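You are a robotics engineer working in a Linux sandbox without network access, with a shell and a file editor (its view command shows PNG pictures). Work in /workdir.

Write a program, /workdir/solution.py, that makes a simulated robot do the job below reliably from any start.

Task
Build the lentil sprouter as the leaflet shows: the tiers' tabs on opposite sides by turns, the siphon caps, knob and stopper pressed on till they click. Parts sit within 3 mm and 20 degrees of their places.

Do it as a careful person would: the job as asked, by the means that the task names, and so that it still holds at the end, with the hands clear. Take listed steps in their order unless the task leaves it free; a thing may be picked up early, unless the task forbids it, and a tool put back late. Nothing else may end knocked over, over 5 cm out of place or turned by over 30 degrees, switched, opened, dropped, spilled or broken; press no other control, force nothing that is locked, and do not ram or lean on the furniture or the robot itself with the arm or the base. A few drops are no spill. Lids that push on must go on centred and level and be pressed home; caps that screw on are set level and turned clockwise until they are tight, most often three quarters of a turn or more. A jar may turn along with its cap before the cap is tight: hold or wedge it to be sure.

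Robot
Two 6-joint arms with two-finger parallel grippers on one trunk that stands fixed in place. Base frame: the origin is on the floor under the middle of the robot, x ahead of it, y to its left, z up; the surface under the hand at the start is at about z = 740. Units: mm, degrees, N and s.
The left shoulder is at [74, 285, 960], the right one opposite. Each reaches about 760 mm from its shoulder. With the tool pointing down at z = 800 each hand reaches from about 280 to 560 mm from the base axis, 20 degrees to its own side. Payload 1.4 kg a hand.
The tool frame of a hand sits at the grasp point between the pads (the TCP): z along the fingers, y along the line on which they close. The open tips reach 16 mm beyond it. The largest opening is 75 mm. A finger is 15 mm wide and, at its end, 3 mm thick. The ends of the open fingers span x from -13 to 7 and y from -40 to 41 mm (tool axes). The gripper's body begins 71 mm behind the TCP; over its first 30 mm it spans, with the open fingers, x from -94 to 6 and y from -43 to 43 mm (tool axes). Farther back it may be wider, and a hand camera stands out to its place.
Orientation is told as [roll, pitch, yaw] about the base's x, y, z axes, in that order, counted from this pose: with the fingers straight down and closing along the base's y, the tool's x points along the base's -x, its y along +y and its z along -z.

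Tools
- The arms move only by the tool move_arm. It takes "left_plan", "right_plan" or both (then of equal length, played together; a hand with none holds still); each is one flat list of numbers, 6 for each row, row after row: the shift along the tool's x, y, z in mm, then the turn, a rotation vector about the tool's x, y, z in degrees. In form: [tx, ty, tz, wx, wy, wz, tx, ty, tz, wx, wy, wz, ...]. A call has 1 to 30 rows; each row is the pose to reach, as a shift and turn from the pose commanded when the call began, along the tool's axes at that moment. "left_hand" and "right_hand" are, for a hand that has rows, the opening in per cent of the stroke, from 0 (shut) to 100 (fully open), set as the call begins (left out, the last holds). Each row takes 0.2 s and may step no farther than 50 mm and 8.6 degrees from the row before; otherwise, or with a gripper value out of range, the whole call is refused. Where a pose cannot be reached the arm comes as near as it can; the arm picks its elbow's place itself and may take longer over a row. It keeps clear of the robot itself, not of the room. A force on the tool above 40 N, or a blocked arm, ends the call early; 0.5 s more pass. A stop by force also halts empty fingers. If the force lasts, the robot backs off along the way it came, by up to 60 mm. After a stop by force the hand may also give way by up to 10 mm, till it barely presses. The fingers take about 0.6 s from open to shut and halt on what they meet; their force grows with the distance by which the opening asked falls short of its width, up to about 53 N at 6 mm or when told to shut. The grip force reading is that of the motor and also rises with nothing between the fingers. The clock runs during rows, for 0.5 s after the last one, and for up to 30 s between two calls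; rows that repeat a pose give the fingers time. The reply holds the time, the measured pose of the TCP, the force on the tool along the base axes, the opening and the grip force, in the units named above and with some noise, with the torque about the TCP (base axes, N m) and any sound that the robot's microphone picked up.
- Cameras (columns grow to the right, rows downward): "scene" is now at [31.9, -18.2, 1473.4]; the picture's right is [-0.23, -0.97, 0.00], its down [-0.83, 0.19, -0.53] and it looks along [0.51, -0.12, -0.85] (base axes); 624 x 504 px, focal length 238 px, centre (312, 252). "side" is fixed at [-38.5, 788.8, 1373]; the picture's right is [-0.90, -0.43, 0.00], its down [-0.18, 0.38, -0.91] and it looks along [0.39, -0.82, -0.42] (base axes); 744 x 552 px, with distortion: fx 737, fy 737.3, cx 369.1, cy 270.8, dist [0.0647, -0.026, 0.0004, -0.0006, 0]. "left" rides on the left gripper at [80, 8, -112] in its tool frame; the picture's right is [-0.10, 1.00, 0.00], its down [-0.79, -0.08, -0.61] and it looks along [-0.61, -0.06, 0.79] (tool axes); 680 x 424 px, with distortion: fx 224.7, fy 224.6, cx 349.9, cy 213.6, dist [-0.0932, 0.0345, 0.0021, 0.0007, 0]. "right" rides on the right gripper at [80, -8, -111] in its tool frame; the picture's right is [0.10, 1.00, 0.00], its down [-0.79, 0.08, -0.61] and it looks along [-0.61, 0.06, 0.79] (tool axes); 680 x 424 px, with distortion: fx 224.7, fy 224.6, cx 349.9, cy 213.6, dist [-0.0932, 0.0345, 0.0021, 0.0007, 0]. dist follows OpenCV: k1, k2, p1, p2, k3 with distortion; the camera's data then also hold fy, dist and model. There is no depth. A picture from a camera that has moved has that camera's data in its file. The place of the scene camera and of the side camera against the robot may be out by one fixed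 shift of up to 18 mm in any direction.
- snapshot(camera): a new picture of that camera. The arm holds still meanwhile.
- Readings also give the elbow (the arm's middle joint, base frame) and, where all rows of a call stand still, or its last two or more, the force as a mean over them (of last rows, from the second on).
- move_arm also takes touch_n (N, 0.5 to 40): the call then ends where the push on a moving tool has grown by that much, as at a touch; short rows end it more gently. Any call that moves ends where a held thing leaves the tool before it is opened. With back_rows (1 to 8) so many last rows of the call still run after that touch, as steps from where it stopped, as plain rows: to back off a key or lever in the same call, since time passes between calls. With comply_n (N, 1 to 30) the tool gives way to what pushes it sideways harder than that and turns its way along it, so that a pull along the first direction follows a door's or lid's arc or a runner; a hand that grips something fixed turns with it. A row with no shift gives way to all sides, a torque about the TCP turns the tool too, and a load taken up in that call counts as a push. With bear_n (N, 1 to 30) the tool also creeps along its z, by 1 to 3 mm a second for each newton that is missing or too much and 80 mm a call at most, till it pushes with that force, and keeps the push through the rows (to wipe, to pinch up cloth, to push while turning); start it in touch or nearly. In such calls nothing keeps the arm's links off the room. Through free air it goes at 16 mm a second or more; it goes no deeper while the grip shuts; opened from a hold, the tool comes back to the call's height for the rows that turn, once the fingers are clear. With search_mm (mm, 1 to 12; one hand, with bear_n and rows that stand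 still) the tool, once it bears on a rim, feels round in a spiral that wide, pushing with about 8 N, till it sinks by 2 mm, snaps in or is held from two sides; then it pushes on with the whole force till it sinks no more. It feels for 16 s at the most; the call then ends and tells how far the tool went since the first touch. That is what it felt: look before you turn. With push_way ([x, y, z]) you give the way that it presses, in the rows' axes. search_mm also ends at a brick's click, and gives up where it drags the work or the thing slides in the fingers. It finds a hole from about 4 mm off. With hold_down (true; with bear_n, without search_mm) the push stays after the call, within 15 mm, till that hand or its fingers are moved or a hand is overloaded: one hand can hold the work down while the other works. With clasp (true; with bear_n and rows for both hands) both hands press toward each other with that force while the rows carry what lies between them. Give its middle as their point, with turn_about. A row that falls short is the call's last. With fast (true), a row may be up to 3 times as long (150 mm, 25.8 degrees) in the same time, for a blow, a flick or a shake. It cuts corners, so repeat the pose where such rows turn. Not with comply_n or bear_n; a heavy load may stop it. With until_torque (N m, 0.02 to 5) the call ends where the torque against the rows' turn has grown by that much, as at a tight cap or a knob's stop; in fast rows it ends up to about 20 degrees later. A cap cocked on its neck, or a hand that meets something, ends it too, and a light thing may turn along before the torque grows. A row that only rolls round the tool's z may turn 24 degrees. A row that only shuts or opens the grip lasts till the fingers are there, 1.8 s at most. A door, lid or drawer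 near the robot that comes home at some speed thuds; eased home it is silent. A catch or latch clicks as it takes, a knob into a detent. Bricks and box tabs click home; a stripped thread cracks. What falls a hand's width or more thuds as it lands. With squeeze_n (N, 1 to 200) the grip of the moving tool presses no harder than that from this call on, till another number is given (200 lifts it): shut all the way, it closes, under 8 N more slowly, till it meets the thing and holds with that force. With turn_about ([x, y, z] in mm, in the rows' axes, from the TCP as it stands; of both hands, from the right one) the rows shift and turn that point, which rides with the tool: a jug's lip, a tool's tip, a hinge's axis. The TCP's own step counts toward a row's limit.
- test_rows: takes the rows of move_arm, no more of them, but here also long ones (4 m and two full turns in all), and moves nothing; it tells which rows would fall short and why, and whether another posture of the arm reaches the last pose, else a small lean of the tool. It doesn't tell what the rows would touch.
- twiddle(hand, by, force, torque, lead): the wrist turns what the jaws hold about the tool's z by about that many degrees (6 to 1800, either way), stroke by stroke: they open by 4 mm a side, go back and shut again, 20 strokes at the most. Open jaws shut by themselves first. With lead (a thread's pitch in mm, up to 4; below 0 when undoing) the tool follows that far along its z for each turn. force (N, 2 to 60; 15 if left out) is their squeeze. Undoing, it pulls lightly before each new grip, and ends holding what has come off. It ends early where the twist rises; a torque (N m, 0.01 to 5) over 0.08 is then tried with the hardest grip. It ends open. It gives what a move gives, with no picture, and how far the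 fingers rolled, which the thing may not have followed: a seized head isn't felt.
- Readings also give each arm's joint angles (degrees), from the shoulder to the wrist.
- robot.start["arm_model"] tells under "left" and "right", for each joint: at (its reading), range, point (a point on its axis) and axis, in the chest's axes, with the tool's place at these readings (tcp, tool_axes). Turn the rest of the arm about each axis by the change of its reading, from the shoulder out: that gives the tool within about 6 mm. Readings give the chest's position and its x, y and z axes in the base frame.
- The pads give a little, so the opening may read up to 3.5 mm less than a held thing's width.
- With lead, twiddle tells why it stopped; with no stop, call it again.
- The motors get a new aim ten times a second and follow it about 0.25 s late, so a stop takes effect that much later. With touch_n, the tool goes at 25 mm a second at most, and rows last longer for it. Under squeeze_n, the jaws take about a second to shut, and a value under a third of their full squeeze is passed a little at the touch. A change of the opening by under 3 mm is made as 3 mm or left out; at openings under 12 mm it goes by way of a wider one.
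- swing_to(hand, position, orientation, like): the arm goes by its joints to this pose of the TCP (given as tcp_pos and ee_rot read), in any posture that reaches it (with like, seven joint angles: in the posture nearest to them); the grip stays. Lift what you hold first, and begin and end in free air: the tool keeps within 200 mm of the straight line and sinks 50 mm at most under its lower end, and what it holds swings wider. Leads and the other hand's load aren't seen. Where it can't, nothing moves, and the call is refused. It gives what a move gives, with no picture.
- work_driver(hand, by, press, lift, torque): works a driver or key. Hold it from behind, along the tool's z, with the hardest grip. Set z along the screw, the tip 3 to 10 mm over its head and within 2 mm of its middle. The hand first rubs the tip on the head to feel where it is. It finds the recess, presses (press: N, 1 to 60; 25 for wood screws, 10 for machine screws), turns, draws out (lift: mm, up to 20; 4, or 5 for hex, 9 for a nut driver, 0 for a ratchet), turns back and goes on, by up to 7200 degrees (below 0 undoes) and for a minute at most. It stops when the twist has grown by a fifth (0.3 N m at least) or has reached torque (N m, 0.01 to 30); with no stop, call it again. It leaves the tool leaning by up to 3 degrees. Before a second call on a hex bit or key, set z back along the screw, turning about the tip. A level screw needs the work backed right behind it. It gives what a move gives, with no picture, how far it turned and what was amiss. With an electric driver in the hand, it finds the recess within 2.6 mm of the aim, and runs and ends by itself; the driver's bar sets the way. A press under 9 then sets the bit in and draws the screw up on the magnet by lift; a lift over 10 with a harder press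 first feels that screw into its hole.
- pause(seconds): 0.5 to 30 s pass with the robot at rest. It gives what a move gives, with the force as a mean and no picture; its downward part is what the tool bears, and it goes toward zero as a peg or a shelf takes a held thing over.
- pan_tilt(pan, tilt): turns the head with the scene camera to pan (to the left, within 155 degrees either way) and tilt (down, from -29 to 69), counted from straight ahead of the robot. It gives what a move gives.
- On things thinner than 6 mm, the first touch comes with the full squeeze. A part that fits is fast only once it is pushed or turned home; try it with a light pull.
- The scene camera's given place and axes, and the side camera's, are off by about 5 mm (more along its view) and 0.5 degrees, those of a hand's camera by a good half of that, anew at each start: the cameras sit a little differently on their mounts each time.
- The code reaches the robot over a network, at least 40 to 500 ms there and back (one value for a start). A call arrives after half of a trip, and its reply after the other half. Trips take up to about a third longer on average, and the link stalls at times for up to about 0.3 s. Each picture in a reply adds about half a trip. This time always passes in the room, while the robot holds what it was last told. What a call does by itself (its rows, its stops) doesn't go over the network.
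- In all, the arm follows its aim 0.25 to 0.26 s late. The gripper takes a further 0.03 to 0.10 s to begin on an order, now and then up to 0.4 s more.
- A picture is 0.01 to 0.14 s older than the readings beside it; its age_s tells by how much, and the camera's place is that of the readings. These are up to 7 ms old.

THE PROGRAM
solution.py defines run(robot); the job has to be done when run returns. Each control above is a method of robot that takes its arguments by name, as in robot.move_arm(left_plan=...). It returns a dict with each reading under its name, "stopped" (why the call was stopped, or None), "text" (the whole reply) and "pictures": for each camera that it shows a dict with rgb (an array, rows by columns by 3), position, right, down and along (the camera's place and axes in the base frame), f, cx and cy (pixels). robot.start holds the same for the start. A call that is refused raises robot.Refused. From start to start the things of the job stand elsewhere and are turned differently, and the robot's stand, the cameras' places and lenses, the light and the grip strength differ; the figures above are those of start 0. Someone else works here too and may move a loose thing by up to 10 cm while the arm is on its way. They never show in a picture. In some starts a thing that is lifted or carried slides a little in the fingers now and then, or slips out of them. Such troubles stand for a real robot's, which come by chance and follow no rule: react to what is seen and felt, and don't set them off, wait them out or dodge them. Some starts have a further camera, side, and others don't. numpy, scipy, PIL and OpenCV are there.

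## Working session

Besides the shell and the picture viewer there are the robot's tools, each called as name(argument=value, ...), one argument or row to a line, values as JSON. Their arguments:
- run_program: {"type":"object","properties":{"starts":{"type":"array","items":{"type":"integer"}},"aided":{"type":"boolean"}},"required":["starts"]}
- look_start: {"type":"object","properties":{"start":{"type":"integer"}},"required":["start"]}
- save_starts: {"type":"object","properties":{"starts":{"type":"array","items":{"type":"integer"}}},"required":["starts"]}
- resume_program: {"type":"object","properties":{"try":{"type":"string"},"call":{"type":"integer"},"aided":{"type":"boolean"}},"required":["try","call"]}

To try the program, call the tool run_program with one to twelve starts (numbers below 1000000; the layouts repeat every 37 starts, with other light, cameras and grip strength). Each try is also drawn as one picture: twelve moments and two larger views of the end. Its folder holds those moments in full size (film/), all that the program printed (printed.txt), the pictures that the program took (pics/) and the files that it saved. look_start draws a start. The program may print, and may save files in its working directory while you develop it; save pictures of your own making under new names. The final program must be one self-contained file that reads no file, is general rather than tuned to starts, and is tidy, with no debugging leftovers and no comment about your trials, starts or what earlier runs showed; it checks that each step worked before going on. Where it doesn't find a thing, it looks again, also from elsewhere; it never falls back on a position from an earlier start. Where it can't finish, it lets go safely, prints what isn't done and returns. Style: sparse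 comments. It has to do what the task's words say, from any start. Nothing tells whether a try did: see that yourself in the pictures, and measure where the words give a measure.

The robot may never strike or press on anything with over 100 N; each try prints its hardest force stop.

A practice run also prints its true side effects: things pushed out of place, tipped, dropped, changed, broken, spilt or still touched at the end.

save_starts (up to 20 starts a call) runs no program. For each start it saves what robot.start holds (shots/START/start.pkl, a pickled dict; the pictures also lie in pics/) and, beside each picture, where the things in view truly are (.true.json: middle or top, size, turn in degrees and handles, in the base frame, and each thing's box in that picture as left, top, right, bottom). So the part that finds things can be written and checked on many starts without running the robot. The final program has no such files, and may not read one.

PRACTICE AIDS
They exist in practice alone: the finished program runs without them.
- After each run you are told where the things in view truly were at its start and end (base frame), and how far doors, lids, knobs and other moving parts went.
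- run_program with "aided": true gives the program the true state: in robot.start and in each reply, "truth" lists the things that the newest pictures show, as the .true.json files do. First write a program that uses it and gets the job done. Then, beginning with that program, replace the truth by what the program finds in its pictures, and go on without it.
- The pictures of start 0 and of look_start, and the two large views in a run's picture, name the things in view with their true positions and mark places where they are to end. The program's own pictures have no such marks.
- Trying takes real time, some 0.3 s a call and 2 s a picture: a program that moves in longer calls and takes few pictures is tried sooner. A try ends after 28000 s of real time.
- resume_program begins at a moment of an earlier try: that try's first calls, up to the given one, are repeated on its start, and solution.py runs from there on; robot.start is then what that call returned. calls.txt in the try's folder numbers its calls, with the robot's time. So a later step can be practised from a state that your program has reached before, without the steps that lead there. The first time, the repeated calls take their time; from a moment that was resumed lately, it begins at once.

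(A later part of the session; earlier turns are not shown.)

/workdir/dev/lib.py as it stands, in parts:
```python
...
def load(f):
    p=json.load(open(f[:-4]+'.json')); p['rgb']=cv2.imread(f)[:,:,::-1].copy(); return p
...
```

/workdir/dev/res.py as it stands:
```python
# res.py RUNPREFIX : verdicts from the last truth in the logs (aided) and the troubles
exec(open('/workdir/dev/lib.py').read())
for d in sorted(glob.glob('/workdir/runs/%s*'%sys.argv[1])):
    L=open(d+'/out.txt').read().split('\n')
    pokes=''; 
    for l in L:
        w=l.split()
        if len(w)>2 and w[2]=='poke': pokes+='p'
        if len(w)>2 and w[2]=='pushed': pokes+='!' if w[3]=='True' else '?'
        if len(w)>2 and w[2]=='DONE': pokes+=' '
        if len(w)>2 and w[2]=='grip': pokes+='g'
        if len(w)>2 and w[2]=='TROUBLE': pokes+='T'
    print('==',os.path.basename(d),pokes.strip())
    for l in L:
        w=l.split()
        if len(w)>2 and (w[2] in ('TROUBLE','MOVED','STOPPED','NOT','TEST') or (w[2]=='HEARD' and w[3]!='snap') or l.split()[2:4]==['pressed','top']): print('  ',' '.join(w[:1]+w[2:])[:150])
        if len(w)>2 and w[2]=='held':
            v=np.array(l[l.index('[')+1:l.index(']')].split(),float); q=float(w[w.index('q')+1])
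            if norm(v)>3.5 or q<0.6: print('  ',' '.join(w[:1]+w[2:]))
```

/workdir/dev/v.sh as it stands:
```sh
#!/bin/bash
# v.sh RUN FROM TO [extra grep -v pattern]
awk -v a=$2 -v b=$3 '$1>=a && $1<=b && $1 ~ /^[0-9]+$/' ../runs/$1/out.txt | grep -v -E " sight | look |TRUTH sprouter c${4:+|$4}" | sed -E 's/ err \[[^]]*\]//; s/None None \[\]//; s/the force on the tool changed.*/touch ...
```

run_program(
  starts=[12,13,14,15,16,17,18,19],
  aided=true,
)

```text
start 12: the program ran to its end; ended at 678 s after 520 calls; force stops 1, the hardest at 43 N; side effects: none; picture: runs/031_start12/film.png
truly, at the start (base frame, mm): sprouter catch bowl middle [543.0, -154.0, 765.0], turned -89.0 degrees; green sprouting tier middle [573.0, -371.0, 761.0], turned -135.0 degrees; yellow sprouting tier middle [408.0, 74.0, 761.0], turned 83.0 degrees; orange sprouting tier middle [571.0, 19.0, 761.0], turned 11.0 degrees; sprouter lid middle [379.0, -341.0, 752.0], turned 65.0 degrees; siphon cap middle [376.0, -112.0, 749.0], turned -170.0 degrees; siphon cap middle [422.0, -87.0, 749.0], turned -130.0 degrees; siphon cap middle [392.0, -211.0, 751.0], turned -73.0 degrees; wooden lid knob middle [354.0, -186.0, 754.0], turned -43.0 degrees; filler stopper middle [467.0, -240.0, 752.0], turned -35.0 degrees; vent cap middle [343.0, 224.0, 748.0], turned -89.0 degrees; stuffer crosshead middle [437.0, 285.0, 751.0], turned -85.0 degrees; hand wheel middle [533.0, 221.0, 752.0], turned -89.0 degrees; wing nut middle [346.0, 364.0, 750.0], turned -59.0 degrees; stuffer piston middle [576.0, 317.0, 822.0], turned -149.0 degrees
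truly, at the end (base frame, mm): sprouter catch bowl middle [544.0, -153.0, 765.0], turned -89.0 degrees; green sprouting tier middle [545.0, -163.0, 805.0], turned -88.0 degrees; yellow sprouting tier middle [545.0, -142.0, 841.0], turned 93.0 degrees; orange sprouting tier middle [547.0, -161.0, 877.0], turned -86.0 degrees; sprouter lid middle [547.0, -150.0, 904.0], turned -86.0 degrees; siphon cap middle [544.0, -128.0, 841.0], turned 100.0 degrees; siphon cap middle [548.0, -175.0, 877.0], turned -61.0 degrees; wooden lid knob middle [547.0, -150.0, 916.0], turned 50.0 degrees; filler stopper middle [549.0, -185.0, 916.0], turned -65.0 degrees; wing nut middle [345.0, 449.0, 750.0], turned -119.0 degrees; wing nut middle [346.0, 364.0, 750.0], turned -59.0 degrees; stuffing nozzle middle [374.0, 549.0, 751.0], turned -89.0 degrees; vent cap middle [343.0, 224.0, 748.0], turned -89.0 degrees; stuffer crosshead middle [437.0, 285.0, 751.0], turned -85.0 degrees
Not sure: the stopper was pressed hard, but no click was heard.
The sprouter is built.
calls 520 time 678.3 cpu 78

start 13: the program ran to its end; ended at 987 s after 683 calls; force stops 0; side effects: none; picture: runs/031_start13/film.png
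truly, at the start (base frame, mm): sprouter catch bowl middle [543.0, 176.0, 765.0], turned -44.0 degrees; green sprouting tier middle [687.0, 77.0, 761.0], turned 36.0 degrees; yellow sprouting tier middle [278.0, 247.0, 761.0], turned 115.0 degrees; orange sprouting tier middle [439.0, 300.0, 761.0], turned 87.0 degrees; sprouter lid middle [578.0, -61.0, 752.0], turned -24.0 degrees; siphon cap middle [395.0, 142.0, 749.0], turned 33.0 degrees; siphon cap middle [487.0, 74.0, 751.0], turned -39.0 degrees; siphon cap middle [567.0, 48.0, 749.0], turned -147.0 degrees; wooden lid knob middle [387.0, 10.0, 754.0], turned -121.0 degrees; filler stopper middle [341.0, 97.0, 752.0], turned 21.0 degrees; hand wheel middle [270.0, 433.0, 752.0], turned -44.0 degrees; stuffer crosshead middle [157.0, 410.0, 751.0], turned -40.0 degrees; stuffer piston middle [234.0, 532.0, 822.0], turned -104.0 degrees
truly, at the end (base frame, mm): sprouter catch bowl middle [543.0, 175.0, 765.0], turned -44.0 degrees; green sprouting tier middle [551.0, 168.0, 805.0], turned -44.0 degrees; yellow sprouting tier middle [538.0, 181.0, 841.0], turned 136.0 degrees; orange sprouting tier middle [553.0, 166.0, 877.0], turned -45.0 degrees; sprouter lid middle [546.0, 172.0, 904.0], turned -46.0 degrees; wooden lid knob middle [546.0, 172.0, 916.0], turned 163.0 degrees; filler stopper middle [571.0, 147.0, 915.0], turned 144.0 degrees; stuffer crosshead middle [157.0, 410.0, 751.0], turned -40.0 degrees; hand wheel middle [270.0, 433.0, 752.0], turned -44.0 degrees; stuffer piston middle [234.0, 532.0, 822.0], turned -104.0 degrees
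Trouble: the fingers missed the stopper.
Trouble: the stopper does not go in.
The sprouter is built.
calls 683 time 986.9 cpu 111

start 14: the program ran to its end; ended at 570 s after 397 calls; force stops 0; side effects: none; picture: runs/031_start14/film.png
truly, at the start (base frame, mm): sprouter catch bowl middle [508.0, -259.0, 765.0], turned -89.0 degrees; green sprouting tier middle [542.0, -438.0, 761.0], turned -5.0 degrees; yellow sprouting tier middle [364.0, -37.0, 761.0], turned 66.0 degrees; orange sprouting tier middle [535.0, -87.0, 761.0], turned 11.0 degrees; sprouter lid middle [318.0, -477.0, 752.0], turned 47.0 degrees; siphon cap middle [414.0, -141.0, 749.0], turned 17.0 degrees; siphon cap middle [366.0, -338.0, 751.0], turned -108.0 degrees; siphon cap middle [295.0, -306.0, 749.0], turned 122.0 degrees; wooden lid knob middle [342.0, -185.0, 754.0], turned -9.0 degrees; filler stopper middle [323.0, -256.0, 752.0], turned -150.0 degrees; vent cap middle [307.0, 118.0, 748.0], turned -89.0 degrees; stuffer crosshead middle [401.0, 179.0, 751.0], turned -85.0 degrees; hand wheel middle [497.0, 115.0, 752.0], turned -89.0 degrees; wing nut middle [310.0, 258.0, 750.0], turned -59.0 degrees; stuffer piston middle [541.0, 211.0, 822.0], turned -149.0 degrees; wing nut middle [309.0, 343.0, 750.0], turned -119.0 degrees
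truly, at the end (base frame, mm): sprouter catch bowl middle [508.0, -259.0, 765.0], turned -89.0 degrees; green sprouting tier middle [508.0, -269.0, 805.0], turned -91.0 degrees; yellow sprouting tier middle [510.0, -248.0, 841.0], turned 89.0 degrees; orange sprouting tier middle [509.0, -269.0, 877.0], turned -89.0 degrees; sprouter lid middle [509.0, -259.0, 904.0], turned -89.0 degrees; siphon cap middle [510.0, -234.0, 841.0], turned 144.0 degrees; siphon cap middle [509.0, -283.0, 877.0], turned 55.0 degrees; wooden lid knob middle [509.0, -259.0, 916.0], turned 82.0 degrees; filler stopper middle [510.0, -294.0, 915.0], turned 162.0 degrees; wing nut middle [309.0, 343.0, 750.0], turned -119.0 degrees; stuffing nozzle middle [339.0, 443.0, 751.0], turned -89.0 degrees; wing nut middle [310.0, 258.0, 750.0], turned -59.0 degrees; piston seal middle [401.0, 569.0, 745.0], turned -89.0 degrees; stuffer stand middle [500.0, 370.0, 824.0], turned -89.0 degrees
Trouble: the arm cannot get there.
The sprouter is built.
calls 397 time 570.4 cpu 60

start 15: the program ran to its end; ended at 564 s after 390 calls; force stops 0; side effects: none; picture: runs/031_start15/film.png
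truly, at the start (base frame, mm): sprouter catch bowl middle [579.0, -259.0, 765.0], turned -89.0 degrees; green sprouting tier middle [611.0, -431.0, 761.0], turned -9.0 degrees; yellow sprouting tier middle [488.0, -16.0, 761.0], turned 42.0 degrees; orange sprouting tier middle [606.0, -87.0, 761.0], turned 11.0 degrees; sprouter lid middle [437.0, -452.0, 752.0], turned -69.0 degrees; siphon cap middle [440.0, -172.0, 749.0], turned 14.0 degrees; siphon cap middle [519.0, -177.0, 751.0], turned -97.0 degrees; siphon cap middle [430.0, -284.0, 749.0], turned -15.0 degrees; wooden lid knob middle [367.0, -276.0, 754.0], turned 129.0 degrees; filler stopper middle [412.0, -236.0, 752.0], turned 154.0 degrees; vent cap middle [378.0, 118.0, 748.0], turned -89.0 degrees; stuffer crosshead middle [472.0, 179.0, 751.0], turned -85.0 degrees; wing nut middle [381.0, 258.0, 750.0], turned -59.0 degrees; hand wheel middle [568.0, 115.0, 752.0], turned -89.0 degrees; wing nut middle [380.0, 343.0, 750.0], turned -119.0 degrees; stuffer piston middle [612.0, 211.0, 822.0], turned -149.0 degrees
truly, at the end (base frame, mm): sprouter catch bowl middle [579.0, -259.0, 765.0], turned -89.0 degrees; green sprouting tier middle [580.0, -270.0, 805.0], turned -90.0 degrees; yellow sprouting tier middle [581.0, -251.0, 841.0], turned 87.0 degrees; orange sprouting tier middle [580.0, -272.0, 877.0], turned -93.0 degrees; sprouter lid middle [581.0, -263.0, 904.0], turned -93.0 degrees; siphon cap middle [582.0, -237.0, 841.0], turned 96.0 degrees; wooden lid knob middle [581.0, -263.0, 916.0], turned -145.0 degrees; filler stopper middle [580.0, -298.0, 915.0], turned -121.0 degrees; wing nut middle [380.0, 343.0, 750.0], turned -119.0 degrees; stuffing nozzle middle [410.0,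 443.0, 751.0], turned -89.0 degrees; wing nut middle [381.0, 258.0, 750.0], turned -59.0 degrees; piston seal middle [471.0, 569.0, 745.0], turned -89.0 degrees
The sprouter is built.
calls 390 time 563.7 cpu 53

start 16: the program ran to its end; ended at 557 s after 343 calls; force stops 0; side effects: none; picture: runs/031_start16/film.png
truly, at the start (base frame, mm): sprouter catch bowl middle [543.0, -224.0, 765.0], turned -89.0 degrees; green sprouting tier middle [570.0, -478.0, 761.0], turned -132.0 degrees; yellow sprouting tier middle [410.0, -5.0, 761.0], turned 67.0 degrees; orange sprouting tier middle [571.0, -52.0, 761.0], turned 11.0 degrees; sprouter lid middle [401.0, -416.0, 752.0], turned -69.0 degrees; siphon cap middle [453.0, -146.0, 751.0], turned -78.0 degrees; siphon cap middle [399.0, -225.0, 751.0], turned -95.0 degrees; siphon cap middle [470.0, -338.0, 749.0], turned 59.0 degrees; wooden lid knob middle [326.0, -238.0, 754.0], turned -15.0 degrees; filler stopper middle [353.0, -310.0, 752.0], turned 21.0 degrees; wing nut middle [345.0, 378.0, 750.0], turned -119.0 degrees; wing nut middle [346.0, 293.0, 750.0], turned -59.0 degrees; stuffing nozzle middle [374.0, 478.0, 751.0], turned -89.0 degrees; stuffer crosshead middle [437.0, 214.0, 751.0], turned -85.0 degrees; vent cap middle [343.0, 153.0, 748.0], turned -89.0 degrees; stuffer stand middle [535.0, 406.0, 824.0], turned -89.0 degrees
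truly, at the end (base frame, mm): sprouter catch bowl middle [551.0, -297.0, 765.0], turned -89.0 degrees; green sprouting tier middle [552.0, -308.0, 805.0], turned -88.0 degrees; yellow sprouting tier middle [552.0, -289.0, 841.0], turned 92.0 degrees; orange sprouting tier middle [552.0, -309.0, 877.0], turned -86.0 degrees; sprouter lid middle [551.0, -299.0, 904.0], turned -87.0 degrees; siphon cap middle [551.0, -275.0, 841.0], turned -154.0 degrees; siphon cap middle [553.0, -322.0, 805.0], turned 91.0 degrees; siphon cap middle [554.0, -323.0, 877.0], turned 9.0 degrees; wooden lid knob middle [551.0, -299.0, 916.0], turned -152.0 degrees; filler stopper middle [553.0, -334.0, 915.0], turned 113.0 degrees; wing nut middle [345.0, 378.0, 750.0], turned -119.0 degrees; stuffing nozzle middle [374.0, 478.0, 751.0], turned -89.0 degrees; wing nut middle [346.0, 293.0, 750.0], turned -59.0 degrees; piston seal middle [436.0, 604.0, 745.0], turned -89.0 degrees
The sprouter is built.
calls 343 time 557.2 cpu 45

start 17: the program ran to its end; ended at 1065 s after 787 calls; force stops 0; side effects: none; picture: runs/031_start17/film.png
truly, at the start (base frame, mm): sprouter catch bowl middle [597.0, -163.0, 765.0], turned -113.0 degrees; green sprouting tier middle [669.0, -373.0, 761.0], turned -40.0 degrees; yellow sprouting tier middle [442.0, 98.0, 761.0], turned 65.0 degrees; orange sprouting tier middle [606.0, 54.0, 761.0], turned 11.0 degrees; sprouter lid middle [416.0, -316.0, 752.0], turned 138.0 degrees; siphon cap middle [438.0, -60.0, 749.0], turned 157.0 degrees; siphon cap middle [425.0, -112.0, 751.0], turned -99.0 degrees; siphon cap middle [523.0, -275.0, 749.0], turned -21.0 degrees; wooden lid knob middle [369.0, -132.0, 754.0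], turned 142.0 degrees; filler stopper middle [347.0, -211.0, 752.0], turned 96.0 degrees; wing nut middle [381.0, 399.0, 750.0], turned -59.0 degrees; wing nut middle [380.0, 484.0, 750.0], turned -119.0 degrees; vent cap middle [378.0, 259.0, 748.0], turned -89.0 degrees; stuffer crosshead middle [472.0, 320.0, 751.0], turned -85.0 degrees; stuffing nozzle middle [410.0, 584.0, 751.0], turned -89.0 degrees; stuffer stand middle [570.0, 512.0, 824.0], turned -89.0 degrees
truly, at the end (base frame, mm): sprouter catch bowl middle [537.0, -117.0, 765.0], turned -110.0 degrees; green sprouting tier middle [537.0, -127.0, 805.0], turned -90.0 degrees; yellow sprouting tier middle [538.0, -108.0, 841.0], turned 90.0 degrees; orange sprouting tier middle [538.0, -128.0, 877.0], turned -87.0 degrees; sprouter lid middle [537.0, -117.0, 904.0], turned -88.0 degrees; siphon cap middle [537.0, -141.0, 805.0], turned -104.0 degrees; siphon cap middle [538.0, -94.0, 841.0], turned 43.0 degrees; siphon cap middle [539.0, -142.0, 877.0], turned 0.0 degrees; wooden lid knob middle [537.0, -117.0, 916.0], turned -126.0 degrees; filler stopper middle [538.0, -152.0, 915.0], turned -173.0 degrees; wing nut middle [380.0, 484.0, 750.0], turned -119.0 degrees; wing nut middle [381.0, 399.0, 750.0], turned -59.0 degrees; vent cap middle [378.0, 259.0, 748.0], turned -89.0 degrees; stuffing nozzle middle [410.0, 584.0, 751.0], turned -89.0 degrees; stuffer crosshead middle [472.0, 320.0, 751.0], turned -85.0 degrees
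Trouble: the green tier is not to be found.
Trouble: the green tier is not to be found.
Trouble: the green tier is not to be found.
The sprouter is built.
calls 787 time 1064.7 cpu 115

start 18: the program ran to its end; ended at 994 s after 620 calls; force stops 0; side effects: none; picture: runs/031_start18/film.png
truly, at the start (base frame, mm): sprouter catch bowl middle [529.0, -211.0, 765.0], turned -114.0 degrees; green sprouting tier middle [552.0, -420.0, 761.0], turned 131.0 degrees; yellow sprouting tier middle [368.0, 43.0, 761.0], turned 64.0 degrees; orange sprouting tier middle [535.0, -17.0, 761.0], turned 11.0 degrees; sprouter lid middle [344.0, -378.0, 752.0], turned 64.0 degrees; siphon cap middle [372.0, -255.0, 749.0], turned 178.0 degrees; siphon cap middle [398.0, -173.0, 751.0], turned -60.0 degrees; siphon cap middle [440.0, -149.0, 749.0], turned -122.0 degrees; wooden lid knob middle [290.0, -211.0, 754.0], turned 174.0 degrees; filler stopper middle [285.0, -115.0, 752.0], turned 67.0 degrees; vent cap middle [307.0, 188.0, 748.0], turned -89.0 degrees; stuffer crosshead middle [402.0, 250.0, 751.0], turned -85.0 degrees; hand wheel middle [497.0, 186.0, 752.0], turned -89.0 degrees; wing nut middle [310.0, 328.0, 750.0], turned -59.0 degrees; stuffer piston middle [541.0, 282.0, 822.0], turned -149.0 degrees
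truly, at the end (base frame, mm): sprouter catch bowl middle [529.0, -211.0, 765.0], turned -114.0 degrees; green sprouting tier middle [530.0, -221.0, 805.0], turned -88.0 degrees; yellow sprouting tier middle [530.0, -202.0, 841.0], turned 92.0 degrees; orange sprouting tier middle [530.0, -223.0, 877.0], turned -87.0 degrees; sprouter lid middle [529.0, -213.0, 904.0], turned -88.0 degrees; siphon cap middle [531.0, -235.0, 805.0], turned 106.0 degrees; siphon cap middle [529.0, -188.0, 841.0], turned -87.0 degrees; wooden lid knob middle [529.0, -213.0, 916.0], turned -72.0 degrees; filler stopper middle [531.0, -248.0, 915.0], turned -10.0 degrees; wing nut middle [309.0, 413.0, 750.0], turned -119.0 degrees; wing nut middle [310.0, 328.0, 750.0], turned -59.0 degrees; stuffing nozzle middle [339.0, 514.0, 751.0], turned -89.0 degrees; vent cap middle [307.0, 188.0, 748.0], turned -89.0 degrees; stuffer crosshead middle [402.0, 250.0, 751.0], turned -85.0 degrees; piston seal middle [401.0, 640.0, 745.0], turned -89.0 degrees; stuffer stand middle [500.0, 441.0, 824.0], turned -89.0 degrees
Trouble: the siphon cap does not go in.
Trouble: the fingers missed the siphon cap.
The sprouter is built.
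calls 620 time 994.1 cpu 116

start 19: the program ran to its end; ended at 1408 s after 796 calls; force stops 0; side effects: sprouter knob on the floor; picture: runs/031_start19/film.png
truly, at the start (base frame, mm): sprouter catch bowl middle [543.0, -224.0, 765.0], turned -89.0 degrees; green sprouting tier middle [576.0, -396.0, 761.0], turned -9.0 degrees; yellow sprouting tier middle [400.0, 13.0, 761.0], turned 61.0 degrees; orange sprouting tier middle [571.0, -52.0, 761.0], turned 11.0 degrees; sprouter lid middle [365.0, -431.0, 752.0], turned 23.0 degrees; siphon cap middle [422.0, -145.0, 749.0], turned 104.0 degrees; siphon cap middle [414.0, -201.0, 751.0], turned -87.0 degrees; siphon cap middle [455.0, -306.0, 749.0], turned -44.0 degrees; wooden lid knob middle [314.0, -116.0, 754.0], turned -124.0 degrees; filler stopper middle [384.0, -272.0, 752.0], turned 60.0 degrees; vent cap middle [343.0, 153.0, 748.0], turned -89.0 degrees; stuffer crosshead middle [437.0, 214.0, 751.0], turned -85.0 degrees; wing nut middle [346.0, 293.0, 750.0], turned -59.0 degrees; hand wheel middle [533.0, 151.0, 752.0], turned -89.0 degrees; stuffer piston middle [576.0, 246.0, 822.0], turned -149.0 degrees; wing nut middle [345.0, 378.0, 750.0], turned -119.0 degrees
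truly, at the end (base frame, mm): sprouter catch bowl middle [543.0, -224.0, 765.0], turned -89.0 degrees; green sprouting tier middle [544.0, -235.0, 805.0], turned -89.0 degrees; yellow sprouting tier middle [544.0, -216.0, 841.0], turned 89.0 degrees; orange sprouting tier middle [544.0, -237.0, 877.0], turned -90.0 degrees; sprouter lid middle [544.0, -226.0, 904.0], turned -91.0 degrees; siphon cap middle [544.0, -202.0, 841.0], turned 159.0 degrees; siphon cap middle [544.0, -251.0, 877.0], turned -168.0 degrees; siphon cap middle [544.0, -249.0, 805.0], turned -97.0 degrees; wooden lid knob middle [-258.0, -278.0, 13.0], turned -53.0 degrees; filler stopper middle [384.0, -272.0, 752.0], turned 60.0 degrees; wing nut middle [345.0, 378.0, 750.0], turned -119.0 degrees; stuffing nozzle middle [374.0, 478.0, 751.0], turned -89.0 degrees; wing nut middle [346.0, 293.0, 750.0], turned -59.0 degrees; piston seal middle [436.0, 604.0, 745.0], turned -89.0 degrees; vent cap middle [343.0, 153.0, 748.0], turned -89.0 degrees
Trouble: the knob slipped out of the fingers.
Trouble: the knob is not to be found.
Trouble: the knob is not to be found.
Trouble: the knob is not to be found.
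Trouble: the knob is not to be found.
Trouble: the knob is not to be found.
Not done: pressing the knob on, pressing the stopper on.
calls 796 time 1407.8 cpu 188
```

```bash
cd /workdir/dev; python res.py 031 | grep -v " held "
```

```text
== 031_start12 gp gggp! gp ggp! gp gp! gpgp gp! gp?
   79 MOVED [] GONE ['siphon cap'] of 4
   472 STOPPED stopped in row 1 (right hand): the force on the tool passed its limit at 43 N (the readings are from after the stop); the commanded pose i
   475 pressed top False [-3.85 -4.08 -3.6 ]
   491 pressed top False [-24.2 -10.93 -24.9 ]
   514 pressed top False [-4.56 -4.6 -4.43]
== 031_start13 gp gggp! gp ggp! gp gp! gp gpp! TgppppppppppppTgggpp!
   69 MOVED [] GONE ['siphon cap'] of 3
   414 TROUBLE the fingers missed the stopper
   495 TROUBLE the stopper does not go in
   583 MOVED [] GONE ['stopper'] of 0
== 031_start14 gp ggp! gp gppp! gp ggp! gp gp! gp! T
   187 MOVED [('orange tier', array([9.88, 5.7 , 9.8 ]))] GONE [] of 1
   394 TROUBLE the arm cannot get there
== 031_start15 gp gp! gp ggp! gp ggp! gp gp! gpp!
   168 MOVED [('yellow tier', array([11.4 , 1.08, 12.03]))] GONE [] of 2
== 031_start16 ggp gp! gp gp! gp gp! gp gpp! gp!
   26 MOVED [('bowl', array([ 9.98, -70.85, 0.97]))] GONE [] of 4
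== 031_start17 TTTgp ggp! gp gp! gpgp ggp! gp gp! gp!
   26 MOVED [('bowl', array([-59.26, 43.8 , 0.42]))] GONE [] of 3
   154 TROUBLE the green tier is not to be found
   285 TROUBLE the green tier is not to be found
   417 TROUBLE the green tier is not to be found
   482 MOVED [('siphon cap', array([-12.37, 11.88, -0.94]))] GONE [] of 4
== 031_start18 gp ggppppppppppppTggp! gp gp! gp Tggggpp! gp gp! gp!
   87 MOVED [('siphon cap', array([16.88, -1.08, 0.54]))] GONE [] of 1
   171 TROUBLE the siphon cap does not go in
   211 MOVED [('siphon cap', array([-2.86, 69.36, -1.63]))] GONE [] of 3
   348 TROUBLE the fingers missed the siphon cap
   422 MOVED [('siphon cap', array([50.38, 9.16, -0.4 ]))] GONE [] of 3
== 031_start19 gp ggpp! gp ggp! gp gp! gpgp gTTTTTT
   337 HEARD thud
   337 TROUBLE the knob slipped out of the fingers
   429 TROUBLE the knob is not to be found
   520 TROUBLE the knob is not to be found
   611 TROUBLE the knob is not to be found
   702 TROUBLE the knob is not to be found
   793 TROUBLE the knob is not to be found
```

```bash
cd /workdir/dev; W=210 ./v.sh 031_start19 322 339; python - <<'E'
exec(open('lib.py').read())
st,calls=pickle.load(open('../runs/031_start19/calls.pkl','rb'))
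for k in (334,335,336,337):
    n,kw,r=calls[k-1]; print(k,n,len(kw.get('right_plan',[]))//6,r.get('time_s'),r.get('right_tcp_pos'),r.get('right_finger_gap'),r.get('right_gripper_force'),r.get('stopped'))
print(np.reshape(calls[336][1]['right_plan'],(-1,6)))
E
```

```text
323 554.5 play right 11 {} -> [378.8 -74.25 834.22] F [0.6 0.4 0.7] gap 24.3 
324 554.5 end [325.88 -112.08 754. ] facing 1.00 width 28.2 ratio 1.07
324 554.5 choose right knob 259 merit 242 of 418, cost -0 lean 25 [41.23 26.59 124.53 27.4 113.27 79.73] [5.37 42.62 57.84 63.44 72.65 -42.1 ]
324 554.5 travel right [321.68 -108.55 808.46] [41.12 20.31 121.77 36.37 113.48 79.52] cost 185 lack 1 of 27
326 560.9 play right 19 {'right_hand': 53.333333333333336} -> [321.49 -108.78 805.2 ] F [0. 0.5 -0.7] gap 40.3 
328 563.2 play right 3 {'touch_n': 5.0} -> [321.86 -107.87 792.95] F [-0.4 0.2 0.6] gap 40.3 
329 564.4 play right 1 {'touch_n': 5.0} -> [321.2 -108.91 790.8 ] F [0.3 -0.3 1.6] gap 40.3 
331 567.0 play right 4 {'touch_n': 5.0} -> [322.86 -108.14 767.11] F [-0.1 0.1 0.4] gap 40.3 
332 568.2 play right 1 {'touch_n': 5.0} -> [322.17 -108.55 767.77] F [0.2 1. 0. ] gap 40.3 
334 570.8 play right 4 {'right_hand': 0.0} -> [321.96 -108.47 767.49] F [0. 1.2 0.1] gap 24.7 
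334 570.8 grip knob [-0.12 0.14 0.98 0.01 -0.18 0.23]
335 572.9 play right 6 {} -> [321.95 -108.08 806.37] F [-0.2 -0.1 -1.3] gap 24.7 
335 572.9 travel right [559.18 -219.54 970.89] [6.18 47.16 40.71 75.6 73. -41.17] cost 483 lack 0 of 27
337 576.1 play right 21 {} -> [365.11 -127.23 900.03] F [0. -0.1 -0.8] gap 0.0 stopped in row 8 (right hand): the held thing left the tool; the commanded pose is now the measured one thud []
337 576.1 HEARD thud
337 576.1 STOPPED stopped in row 8 (right hand): the held thing left the tool; the commanded pose is now the measured one
337 576.1 TROUBLE the knob slipped out of the fingers 
338 576.1 TRUTH wooden lid knob [-199. -238. 40.] yaw -83.0 tilt 163 [22.0, 58.0]
339 578.5 play right 3 {'right_hand': 40.0} -> [365.11 -127.33 899.82] F [-0.1 -0.1 -1.4] gap 30.0 
339 578.5 travel right [547.23 -220.57 991.76] [9.08 49.08 31.7 82.34 94.68 13.41] cost 304 lack 0 of 27
334 move_arm 4 570.8 [309.7, -117.2, 766.3] 24.7 59.5 None
335 move_arm 6 572.9 [310.0, -117.1, 805.0] 24.7 59.1 None
336 test_rows 26 None None None None None
337 move_arm 21 576.1 [353.6, -135.8, 898.7] 0.0 41.4 stopped in row 8 (right hand): the held thing left the tool; the commanded pose is now the measured one
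[[  -7.28    2.91   -7.09   -0.34    1.42   -3.06]
 [ -15.28    5.44  -14.65   -0.84    2.82   -6.21]
 [ -24.22    7.58  -22.85   -1.53    4.24   -9.53]
 [ -34.33    9.26  -31.88   -2.44    5.66  -13.09]
 [ -45.78   10.34  -41.85   -3.61    7.07  -16.92]
 [ -58.63   10.65  -52.81   -5.08    8.43  -21.04]
 [ -72.84   10.01  -64.73   -6.87    9.67  -25.43]
 [ -88.24    8.26  -77.49   -8.99   10.73  -30.06]
 [-104.49    5.29  -90.89  -11.4    11.51  -34.86]
 [-121.15    1.1  -104.67  -14.05   11.96  -39.74]
 [-139.83    8.11 -107.11  -16.86   12.04  -44.61]
 [-159.56   18.73 -103.8   -19.73   11.71  -49.39]
 [-179.1    27.94  -99.31  -22.57   11.02  -53.99]
 [-197.98   35.68  -93.95  -25.3    10.    -58.34]
 [-215.83   42.01  -88.05  -27.83    8.71  -62.39]
 [-232.43   47.07  -81.92  -30.14    7.24  -66.13]
 [-247.68   51.02  -75.77  -32.22    5.64  -69.55]
 [-261.65   54.05  -69.75  -34.07    3.97  -72.68]
 [-274.5    56.34  -63.9   -35.71    2.25  -75.58]
 [-286.5    58.03  -58.18  -37.2     0.47  -78.29]
 [-297.95   59.24  -52.52  -38.56   -1.39  -80.9 ]]
```

```bash
cd /workdir/dev; W=200 ./v.sh 031_start12 436 492 "travel|push [0-9]" | sed -E 's/play right //' | awk 'NR<200' | cut -c1-170
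```

```text
436 592.5 1 {} -> [541.62 -195.99 947.23] F [1.1 -0.2 0.1] gap 19.4 
437 595.3 9 {'touch_n': 4} -> [542.86 -195.37 933.15] F [-3. -0.1 -0.4] gap 19.4 stopped in row 9 (right hand): touch
438 596.3 3 {'touch_n': 4} -> [542.96 -194.97 933.25] F [-0.8 0.1 -0.6] gap 19.4 stopped in row 2 (right hand): touch
438 596.3 poke [0. 0. 0.] [1.83 1. -7.95]
439 597.1 1 {} -> [540.64 -196.28 931.57] F [-0.1 -0.6 4.6] gap 19.4 
440 597.8 1 {} -> [540.53 -196.78 930.37] F [-0.9 -1. 10.1] gap 19.4 
441 598.6 1 {} -> [539.94 -195.89 929.68] F [0.7 0. 9.5] gap 19.4 
442 599.4 1 {} -> [538.83 -196. 928.38] F [-0.7 0.1 12.8] gap 19.4 
443 600.1 1 {} -> [538.12 -196.2 927.38] F [0.1 -0.1 16.9] gap 19.4 
444 600.9 1 {} -> [537.82 -195.61 926.79] F [-0.7 -0.4 18.3] gap 19.4 
445 601.6 1 {} -> [536.1 -196.22 924.1 ] F [-0.1 -0.3 21.3] gap 19.4 
446 603.0 4 {} -> [541.56 -194.47 931.44] F [-2.7 -0.1 3. ] gap 19.4 
446 603.0 pushed False [0.22 1.69 -9.79]
447 604.5 4 {'right_hand': 46.666666666666664} -> [537.63 -194.8 927.56] F [-0.7 -0.5 -0.6] gap 35.3 
448 606.1 5 {} -> [536.11 -195.98 963.13] F [-0.9 -0.8 -1.3] gap 35.3 
450 608.2 5 {} -> [550.91 -188.52 1018.06] F [-2.7 0.3 -0.6] gap 35.3 
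451 608.2 end [548.87 -190.41 916.08] misfits [np.float64(0.17970525491019293), np.float64(0.3187519227618577)]
453 611.3 9 {'right_hand': 0.0} -> [540.84 -200.83 980.55] F [-2.8 -0.6 -1.4] gap 0.0 
455 612.5 2 {} -> [539.87 -199.06 958.7 ] F [1.9 0.5 -0.4] gap 0.0 
456 615.1 16 {'touch_n': 4} -> [542.88 -197.45 944.35] F [-2.7 0. -0.7] gap 0.0 stopped in row 10 (right hand): touch
457 616.2 9 {'touch_n': 4} -> [543.17 -197.55 944.63] F [-0.8 0.2 -0.1] gap 0.0 stopped in row 3 (right hand): touch
458 617.0 1 {} -> [539.74 -199.05 942.55] F [2. -0.1 5.2] gap 0.0 
459 617.7 1 {} -> [539.54 -199.96 941.19] F [0.7 -0.8 8. ] gap 0.0 
460 618.5 1 {} -> [538.73 -200.37 939.79] F [-1.3 -0.9 9.9] gap 0.0 
461 619.3 1 {} -> [538.21 -200.58 938.79] F [-1.7 -1.6 12.7] gap 0.0 
462 620.0 1 {} -> [538.21 -201.38 937.8 ] F [-0.4 -1.2 19. ] gap 0.0 
463 620.8 1 {} -> [536.89 -202.19 936.72] F [-1.3 -1.7 19.1] gap 0.0 
464 621.5 1 {} -> [535.58 -202.79 935.53] F [-1.1 -2.2 21.2] gap 0.0 
465 622.3 1 {} -> [533.87 -203. 933.83] F [-2.5 -1.9 23.1] gap 0.0 
466 623.1 1 {} -> [533.26 -203.01 932.44] F [-0.5 -1.8 25.6] gap 0.0 
467 623.8 1 {} -> [532.85 -203.52 929.85] F [-0.1 -1.9 26.2] gap 0.0 
468 624.6 1 {} -> [532.03 -203.34 927.64] F [-1.4 -1.5 29.7] gap 0.0 
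469 625.3 1 {} -> [531.72 -203.45 926.84] F [-2.4 -1.8 31.3] gap 0.0 
470 626.1 1 {} -> [531.63 -203.15 926.36] F [-4.1 -2.5 34.1] gap 0.0 
471 626.8 1 {} -> [531.61 -203.75 925.45] F [-3.1 -2.6 35.9] gap 0.0 
472 627.7 1 {} -> [538.65 -202.4 935.56] F [-3. -1.6 11.4] gap 0.4 stopped in row 1 (right hand): the force on the tool passed its limit at 43 N (the readings are from af
472 627.7 STOPPED stopped in row 1 (right hand): the force on the tool passed its limit at 43 N (the readings are from after the stop); the commanded pose is now the meas
473 629.1 4 {} -> [538.55 -202.6 935.47] F [-2.5 -1.9 11. ] gap 0.4 None None ['stops so far: 1, the hardest at 43 N']
474 630.4 4 {} -> [538.16 -202.89 936.28] F [-1.8 -1.4 8.1] gap 0.4 None None ['stops so far: 1, the hardest at 43 N']
475 631.8 4 {} -> [538.06 -202.79 936.58] F [-1.3 -0.9 5.8] gap 0.4 None None ['stops so far: 1, the hardest at 43 N']
475 631.8 pressed top False [-3.85 -4.08 -3.6 ]
476 633.1 4 {} -> [533.15 -202.63 961.36] F [-2.1 0.1 -0.6] gap 0.0 None None ['stops so far: 1, the hardest at 43 N']
478 634.6 2 {'right_hand': 0.0} -> [542.51 -200.21 979.36] F [-2.4 -0.3 -1.1] gap 0.0 None None ['stops so far: 1, the hardest at 43 N']
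480 635.9 2 {} -> [541.82 -200.04 958.71] F [-1.3 -0.7 -0.2] gap 0.0 None None ['stops so far: 1, the hardest at 43 N']
481 638.5 16 {'touch_n': 4} -> [540.6 -198.96 940.77] F [-1.2 0.5 -1.1] gap 0.0 stopped in row 11 (right hand): touch
482 639.7 7 {'touch_n': 4} -> [541.4 -198.66 940.44] F [-1.5 -0.4 -0.2] gap 0.0 stopped in row 3 (right hand): touch
483 640.5 1 {} -> [538.97 -200.07 939.2 ] F [1.2 -0.8 5. ] gap 0.0 None None ['stops so far: 1, the hardest at 43 N']
484 641.4 1 {} -> [538.45 -200.59 937.43] F [-1.7 0.4 5.1] gap 0.0 None None ['stops so far: 1, the hardest at 43 N']
485 642.1 1 {} -> [538.14 -201.19 936.64] F [1.3 -1. 10.6] gap 0.0 None None ['stops so far: 1, the hardest at 43 N']
486 642.9 1 {} -> [537.83 -201.69 936.24] F [-0.3 -1.9 11.3] gap 0.0 None None ['stops so far: 1, the hardest at 43 N']
487 643.6 1 {} -> [537.43 -201.5 935.05] F [-1.2 -0.5 12.2] gap 0.0 None None ['stops so far: 1, the hardest at 43 N']
488 644.5 1 {} -> [536.51 -202.4 934.37] F [-1.4 -0.6 16.4] gap 0.0 None None ['stops so far: 1, the hardest at 43 N']
489 645.3 1 {} -> [535.49 -203.21 933.48] F [-1.5 -1.7 18.9] gap 0.0 None None ['stops so far: 1, the hardest at 43 N']
490 646.1 1 {} -> [517.09 -209.71 914.34] F [-2.7 -1.2 -0.7] gap 0.0 None None ['stops so far: 1, the hardest at 43 N']
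491 647.5 4 {} -> [517.9 -210.2 915.16] F [-2. -0.5 -0.2] gap 0.0 None None ['stops so far: 1, the hardest at 43 N']
491 647.5 pressed top False [-24.2 -10.93 -24.9 ]
492 648.8 4 {} -> [517.69 -209.52 945.24] F [-2.3 -0.9 -1.2] gap 0.0 None None ['stops so far: 1, the hardest at 43 N']
```

```bash
cd /workdir/dev; python - <<'E'
exec(open('lib.py').read())
st,calls=pickle.load(open('../runs/031_start12/calls.pkl','rb'))
last=None
for k,(n,kw,r) in enumerate(calls,1):
    if k>425 and r.get('truth'):
        s=[(t['name'][:8],t['centre'],t['yaw'],t['tilt'],t['foot_top_z']) for t in r['truth'] if 'stopper' in t['name'] or t['name']=='sprouter lid']
        if s!=last and n=='snapshot': print(k,s)
        last=s
print([t for t in calls[-5][2].get('truth') or [] if 'stopper' in t['name']])
E
for d in ../runs/031_* ../runs/029_*; do echo $d $(grep -E " push [0-9]| pushed |pressed top| grip " $d/out.txt | awk '{ if ($3=="push") {f=$4; F=$NF} else if ($3=="grip") {g=$4; f="-";F="-"} else printf "%s:%s/%s%s ", substr(g,1,2), f, F, ($4=="True"||$5=="True")?"":"?" }' | tr -d ']'); done
```

```text
426 [('sprouter', [544.0, -155.0, 904.0], -91.0, 0, [892.0, 916.0]), ('filler s', [467.0, -240.0, 752.0], -35.0, 0, [740.0, 763.0])]
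[{'name': 'filler stopper', 'centre': [549.0, -185.0, 916.0], 'size': [21.0, 21.0, 23.0], 'yaw': -65.0, 'tilt': 0, 'foot_top_z': [904.0, 927.0]}]
../runs/031_start12 si:12.5/12.1 si:10.0/10.6 si:10.0/5.8 kn:17.5/13.5 st:20.0/21.3? st:40.0/11.4? st:22.5/-0.7? st:35.0/37.1?
../runs/031_start13 si:10.0/8.5 si:-/- si:7.5/5.7 kn:20.0/15.7 st:22.5/20.5
../runs/031_start14 si:5.0/10.5 si:7.5/8.1 si:10.0/9.9 kn:17.5/15.4 st:22.5/18.8
../runs/031_start15 si:10.0/7.2 si:10.0/7.6 si:7.5/4.2 kn:10.0/16.7 st:22.5/20.7
../runs/031_start16 si:-/- si:7.5/6.5 si:10.0/10.4 kn:17.5/15.9 st:25.0/23.2
../runs/031_start17 si:7.5/8.2 si:10.0/7.3 si:-/- kn:17.5/15.7 st:25.0/21.1
../runs/031_start18 si:10.0/8.6 si:10.0/ si:12.5/11.9 kn:10.0/15.4 st:20.0/19.7
../runs/031_start19 si:7.5/6.7 si:12.5/14.2 si:7.5/11.7
../runs/029_start4 si:7.5/7.4 si:7.5/9.2 si:10.0/11.6 kn:15.0/14.1 st:20.0/18.3? st:15.0/18.3
../runs/029_start6 si:10.0/6.5 si:7.5/8.3 si:10.0/10.1 kn:17.5/19.6 st:25.0/21.4
../runs/029_start7 si:7.5/7.1 si:7.5/6.3 si:10.0/ kn:15.0/11.8 st:25.0/
../runs/029_start8 si:10.0/10.8 si:7.5/8.1
```

```bash
cd /workdir/dev; cat > tl.py <<'E'
# tl.py RUN NAME FROM TO : true pose of things whose name holds NAME, when it changes
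import sys,pickle,glob
st,calls=pickle.load(open(glob.glob('/workdir/runs/%s/calls.pkl'%sys.argv[1])[0],'rb'))
first=int(open('/workdir/runs/%s/out.txt'%sys.argv[1]).readline().split()[0]); first=first if first>3 else 0
seen=[]
for k,(n,kw,r) in enumerate(calls,1+first):
    if int(sys.argv[3])<=k<=int(sys.argv[4]) and n=='snapshot':
        for t in r.get('truth') or []:
            if sys.argv[2] in t['name']:
                s=(t['centre'],t['yaw'],t['tilt'])
                if s not in seen[-3:]: print(k,t['name'][:14],*s); seen.append(s)
E
python tl.py 031_start13 stopper 0 700; grep -E "stopper" ../runs/031_start13/out.txt | grep -E "posture|find|choose|grip|held" | cut -c1-150 | head -30; W=150 ./v.sh 031_start13 396 430 "travel|push [0-9]"
```

```text
5 filler stopper [341.0, 97.0, 752.0] 21.0 0
415 filler stopper [344.0, 94.0, 752.0] 22.0 21
420 filler stopper [341.0, 97.0, 752.0] 20.0 0
432 filler stopper [576.0, 147.0, 955.0] 4.0 1
496 filler stopper [566.0, 149.0, 931.0] 12.0 46
500 filler stopper [402.0, 331.0, 792.0] 30.0 46
504 filler stopper [407.0, 332.0, 752.0] 32.0 50
507 filler stopper [415.0, 334.0, 750.0] 90.0 90
566 filler stopper [406.0, 330.0, 795.0] -58.0 31
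570 filler stopper [409.0, 332.0, 753.0] -58.0 30
573 filler stopper [418.0, 323.0, 750.0] -120.0 90
630 filler stopper [409.0, 337.0, 791.0] -82.0 20
634 filler stopper [408.0, 333.0, 753.0] -82.0 19
637 filler stopper [406.0, 337.0, 752.0] -81.0 0
654 filler stopper [576.0, 143.0, 956.0] 144.0 0
680 filler stopper [571.0, 147.0, 915.0] 144.0 0
 23   33.1   posture stopper [341.82 100.55 740.  ] standing 0.08 lying 0.52 -116.00000000000001
 23   33.1   find stopper 1.00 0.08 [341.82 100.55 740.  ]
405  590.6 choose left stopper 278 merit 242 of 351, cost -0 lean 25 [-41.52  26.16 121.93  22.29  67.48 -71.84] [-16.23  44.47  54.09  55.55  91.12  
420  612.7 choose left stopper 278 merit 242 of 352, cost -0 lean 25 [-39.66  22.11 130.22   6.92  75.47 -39.22] [-16.17  44.48  54.27  55.45  91.1   
428  622.4 grip stopper [-0.13  0.05 -0.01  0.23 -0.19  0.11]
432  627.6   held stopper Fit shown 0.33 q 0.46 [ 0.12  0.33 -0.38] []
550  770.5   posture stopper [416.12 334.8  740.  ] standing 0.46 lying 0.11 0.0
550  770.5   find stopper 0.72 0.11 [416.12 334.8  740.  ]
553  775.2 choose left stopper 78 merit 147 of 359, cost 3 lean -18 [ 0.25 58.27 74.49 63.04 84.09 17.43] [ 22.92  30.46 129.39  13.67 139.01 105.06]
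562  792.5 grip stopper [ 0.27  3.61  1.56 19.96 -0.16  0.25]
613  873.1   posture stopper [416.12 324.8  740.  ] standing 0.46 lying 0.14 -30.00000000000003
613  873.1   find stopper 0.76 0.14 [416.12 324.8  740.  ]
616  878.0 choose left stopper 82 merit 147 of 371, cost -9 lean -24 [-1.69 65.68 62.78 73.22 82.81 14.83] [ 22.18  40.13 109.16  38.26 137.83  86.71]
625  900.4 grip stopper [ -1.39  -2.09  -0.36 -10.     0.11   0.02]
641  930.8 choose left stopper 240 merit 237 of 349, cost -0 lean 30 [ -2.14  31.64 115.39  33.03  60.24 -94.48] [-13.33  42.89  57.58  52.32 105.89  
649  941.3 grip stopper [ 1.91 -0.68 -0.21 -0.05 -0.37 -0.16]
654  952.4   held stopper Fit shown 0.33 q 0.54 [0.2  0.15 0.8 ] []
396 579.6 play left 1 {} -> [540.96 182.48 928.44] F [-2.8 0. 0.6] gap 24.7 
396 579.6 straighten [1.62 -1.09 -0. ] [0.35 0.21 0.28]
397 581.2 play left 4 {'left_hand': 53.333333333333336} -> [539.88 181.99 927.36] F [0.3 -0.2 0.7] gap 39.6 
398 583.1 play left 6 {} -> [540.87 182.6 968.02] F [-2.6 0.5 -0.9] gap 39.6 
399 583.1 TRUTH sprouter lid [543. 176. 904.] yaw -47.0 tilt 0 [892.0, 916.0]
399 583.1 TRUTH wooden lid knob [543. 176. 916.] yaw 161.0 tilt 0 [902.0, 930.0]
399 583.1 DONE pressing the knob on
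401 587.0 play left 13 {} -> [328.96 115.42 840.29] F [0.7 0.1 0.7] gap 39.6 
404 590.6 play left 11 {} -> [344.92 120.06 837.85] F [-0.4 0.4 0. ] gap 39.6 
405 590.6 end [342.72 100.98 757.24] misfits [np.float64(0.32948499764793476), np.float64(0.12019423987454679)]
405 590.6 choose left stopper 278 merit 242 of 351, cost -0 lean 25 [-41.52 26.16 121.93 22.29 67.48 -71.84] [-16.23 44.47 54.09 55.55 91.12 -1.18]
407 595.4 play left 16 {'left_hand': 46.666666666666664} -> [316.92 123.27 837.53] F [-0.9 0.6 0.2] gap 34.6 
408 599.2 play left 16 {'left_hand': 46.666666666666664} -> [337.28 98.18 816.25] F [-0.2 0.2 0.3] gap 34.6 
410 601.3 play left 5 {'touch_n': 5.0} -> [335.78 96.77 791.08] F [0. 0. 0.7] gap 34.6 
412 602.9 play left 3 {'touch_n': 5.0} -> [334.09 96.06 775.25] F [0.7 -0.4 0.2] gap 34.6 
414 604.9 play left 4 {'left_hand': 0.0} -> [334.28 92.66 777.55] F [-2.2 -0.3 8.7] gap 0.0 
414 604.9 TROUBLE the fingers missed the stopper 
416 606.5 play left 3 {'left_hand': 40.0} -> [333.88 93.78 775.11] F [-0.8 0.5 0.3] gap 30.0 
417 608.2 play left 5 {} -> [333.6 94.74 813.08] F [0.5 -0.7 -1.5] gap 30.0 
419 612.7 play left 17 {} -> [393.44 60.98 835.3 ] F [-2.6 1.6 0.8] gap 30.0 
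420 612.7 end [341.56 100.48 757.01] misfits [np.float64(0.09290924615273655), np.float64(0.09069856737181685)]
420 612.7 choose left stopper 278 merit 242 of 352, cost -0 lean 25 [-39.66 22.11 130.22 6.92 75.47 -39.22] [-16.17 44.48 54.27 55.45 91.1 -1.16]
422 616.7 play left 12 {'left_hand': 46.666666666666664} -> [334.59 101.3 814.85] F [1.2 -0.7 -0.9] gap 35.0 
424 618.7 play left 5 {'touch_n': 5.0} -> [335.8 100.3 792. ] F [0.8 -0.2 0.2] gap 35.0 
426 620.4 play left 3 {'touch_n': 5.0} -> [335.54 100.49 774.86] F [0.9 0.7 0.6] gap 35.0 
428 622.4 play left 4 {'left_hand': 0.0} -> [335.16 99.69 774.72] F [0.1 0.4 0.7] gap 18.0 
428 622.4 grip stopper [-0.13 0.05 -0.01 0.23 -0.19 0.11]
429 624.0 play left 5 {} -> [335.55 99.6 812.93] F [-0.4 -0.2 -0.5] gap 18.0 
```

```bash
cd /workdir/dev; python - <<'E'
exec(open('lib.py').read())
for f in sorted(glob.glob('../runs/031_start13/state*done*')):
    class U(pickle.Unpickler):
        def persistent_load(s, k): return globals()[k]
    c=U(open(f,'rb')).load(); p=c.stopper
    if p.mark: print(f[-16:],p.mark.point,p.mark.expected,p.mark.spread,p.ground,p.attitude[2,2])
E
grep -E "sight stopper" ../runs/031_start13/out.txt | head -40 | cut -c1-100 | awk 'NR<8 || NR>24'
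```

```text
te_023_done1.pkl [342.17 101.09 768.  ] [341.14 102.04 763.  ] [30.  30.   1.5] 740.0 -1.0
te_026_done2.pkl [342.73 100.93 767.71] [341.14 102.04 763.  ] [30.  30.   1.5] 740.0 -1.0
te_066_done3.pkl [341.4  101.81 767.57] [341.14 102.04 763.  ] [30.  30.   1.5] 740.0 -1.0
te_180_done4.pkl [341.96 100.96 768.56] [341.14 102.04 763.  ] [30.  30.   1.5] 740.0 -1.0
te_208_done5.pkl [342.4  101.31 768.54] [341.14 102.04 763.  ] [30.  30.   1.5] 740.0 -1.0
te_265_done6.pkl [342.77 101.19 768.86] [341.14 102.04 763.  ] [30.  30.   1.5] 740.0 -1.0
te_296_done7.pkl [342.64 101.04 768.86] [341.14 102.04 763.  ] [30.  30.   1.5] 740.0 -1.0
te_330_done8.pkl [342.78 101.01 768.82] [341.14 102.04 763.  ] [30.  30.   1.5] 740.0 -1.0
te_359_done9.pkl [342.81 101.11 768.77] [341.14 102.04 763.  ] [30.  30.   1.5] 740.0 -1.0
e_399_done10.pkl [342.72 100.98 768.81] [341.14 102.04 763.  ] [30.  30.   1.5] 740.0 -1.0
e_680_done11.pkl [571.38 155.39 903.74] [571.38 155.39 903.74] [3. 3. 3.] 903.7399898018375 1.0
 23   33.1     sight stopper      d 226 shown 0.82 q 0.94 [ 1.74 -1.2   5.5 ]
 23   33.1     sight stopper      d 285 shown 0.70 q 1.00 [-3.63 -1.03  2.46]
 23   33.1     sight stopper      d 271 shown 1.00 q 1.00 [-3.05 -1.16 -2.55]
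 41   60.1     sight stopper      d 204 shown 0.53
 46   69.0     sight stopper      d 296 shown 1.00
 52   79.9     sight stopper      d 298 shown 1.00
 90  129.9     sight stopper      d 281 shown 0.95 q 1.00 [-2.92  1.79  1.61]
402  587.0     sight stopper      d 202 shown 1.00
405  590.6     sight stopper      d 199 shown 1.00 q 0.77 [0.64 1.96 0.57]
409  599.2     sight stopper      d 178 shown 1.00 q 0.94 [-2.61 -2.08 -3.75]
411  601.3     sight stopper      d 159 shown 1.00 q 0.90 [ 1.44  0.84 -4.77]
413  602.9     sight stopper      d 151 shown 1.00 q 0.94 [ 2.28  1.72 -5.19]
420  612.7     sight stopper      d 202 shown 1.00 q 0.96 [ 2.94  4.65 -0.84]
423  616.7     sight stopper      d 179 shown 1.00 q 0.94 [ 0.78 -0.54 -3.59]
425  618.7     sight stopper      d 161 shown 1.00 q 0.79 [ 0.89 -0.03 -4.82]
427  620.4     sight stopper      d 150 shown 1.00 q 0.79 [ 0.94  0.5  -4.3 ]
510  713.1     sight stopper      d 201 shown 1.00
513  716.6     sight stopper      d 199 shown 1.00
516  722.2     sight stopper      d 200 shown 1.00
519  726.8     sight stopper      d 201 shown 1.00
553  775.2     sight stopper      d 201 shown 1.00 q 0.83 [ 1.33 -0.59  0.13]
556  786.1     sight stopper      d 183 shown 1.00 q 0.92 [-2.75 -0.51 -0.64]
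559  788.9     sight stopper      d 157 shown 1.00 q 0.92 [-1.12 -0.38 -0.92]
```

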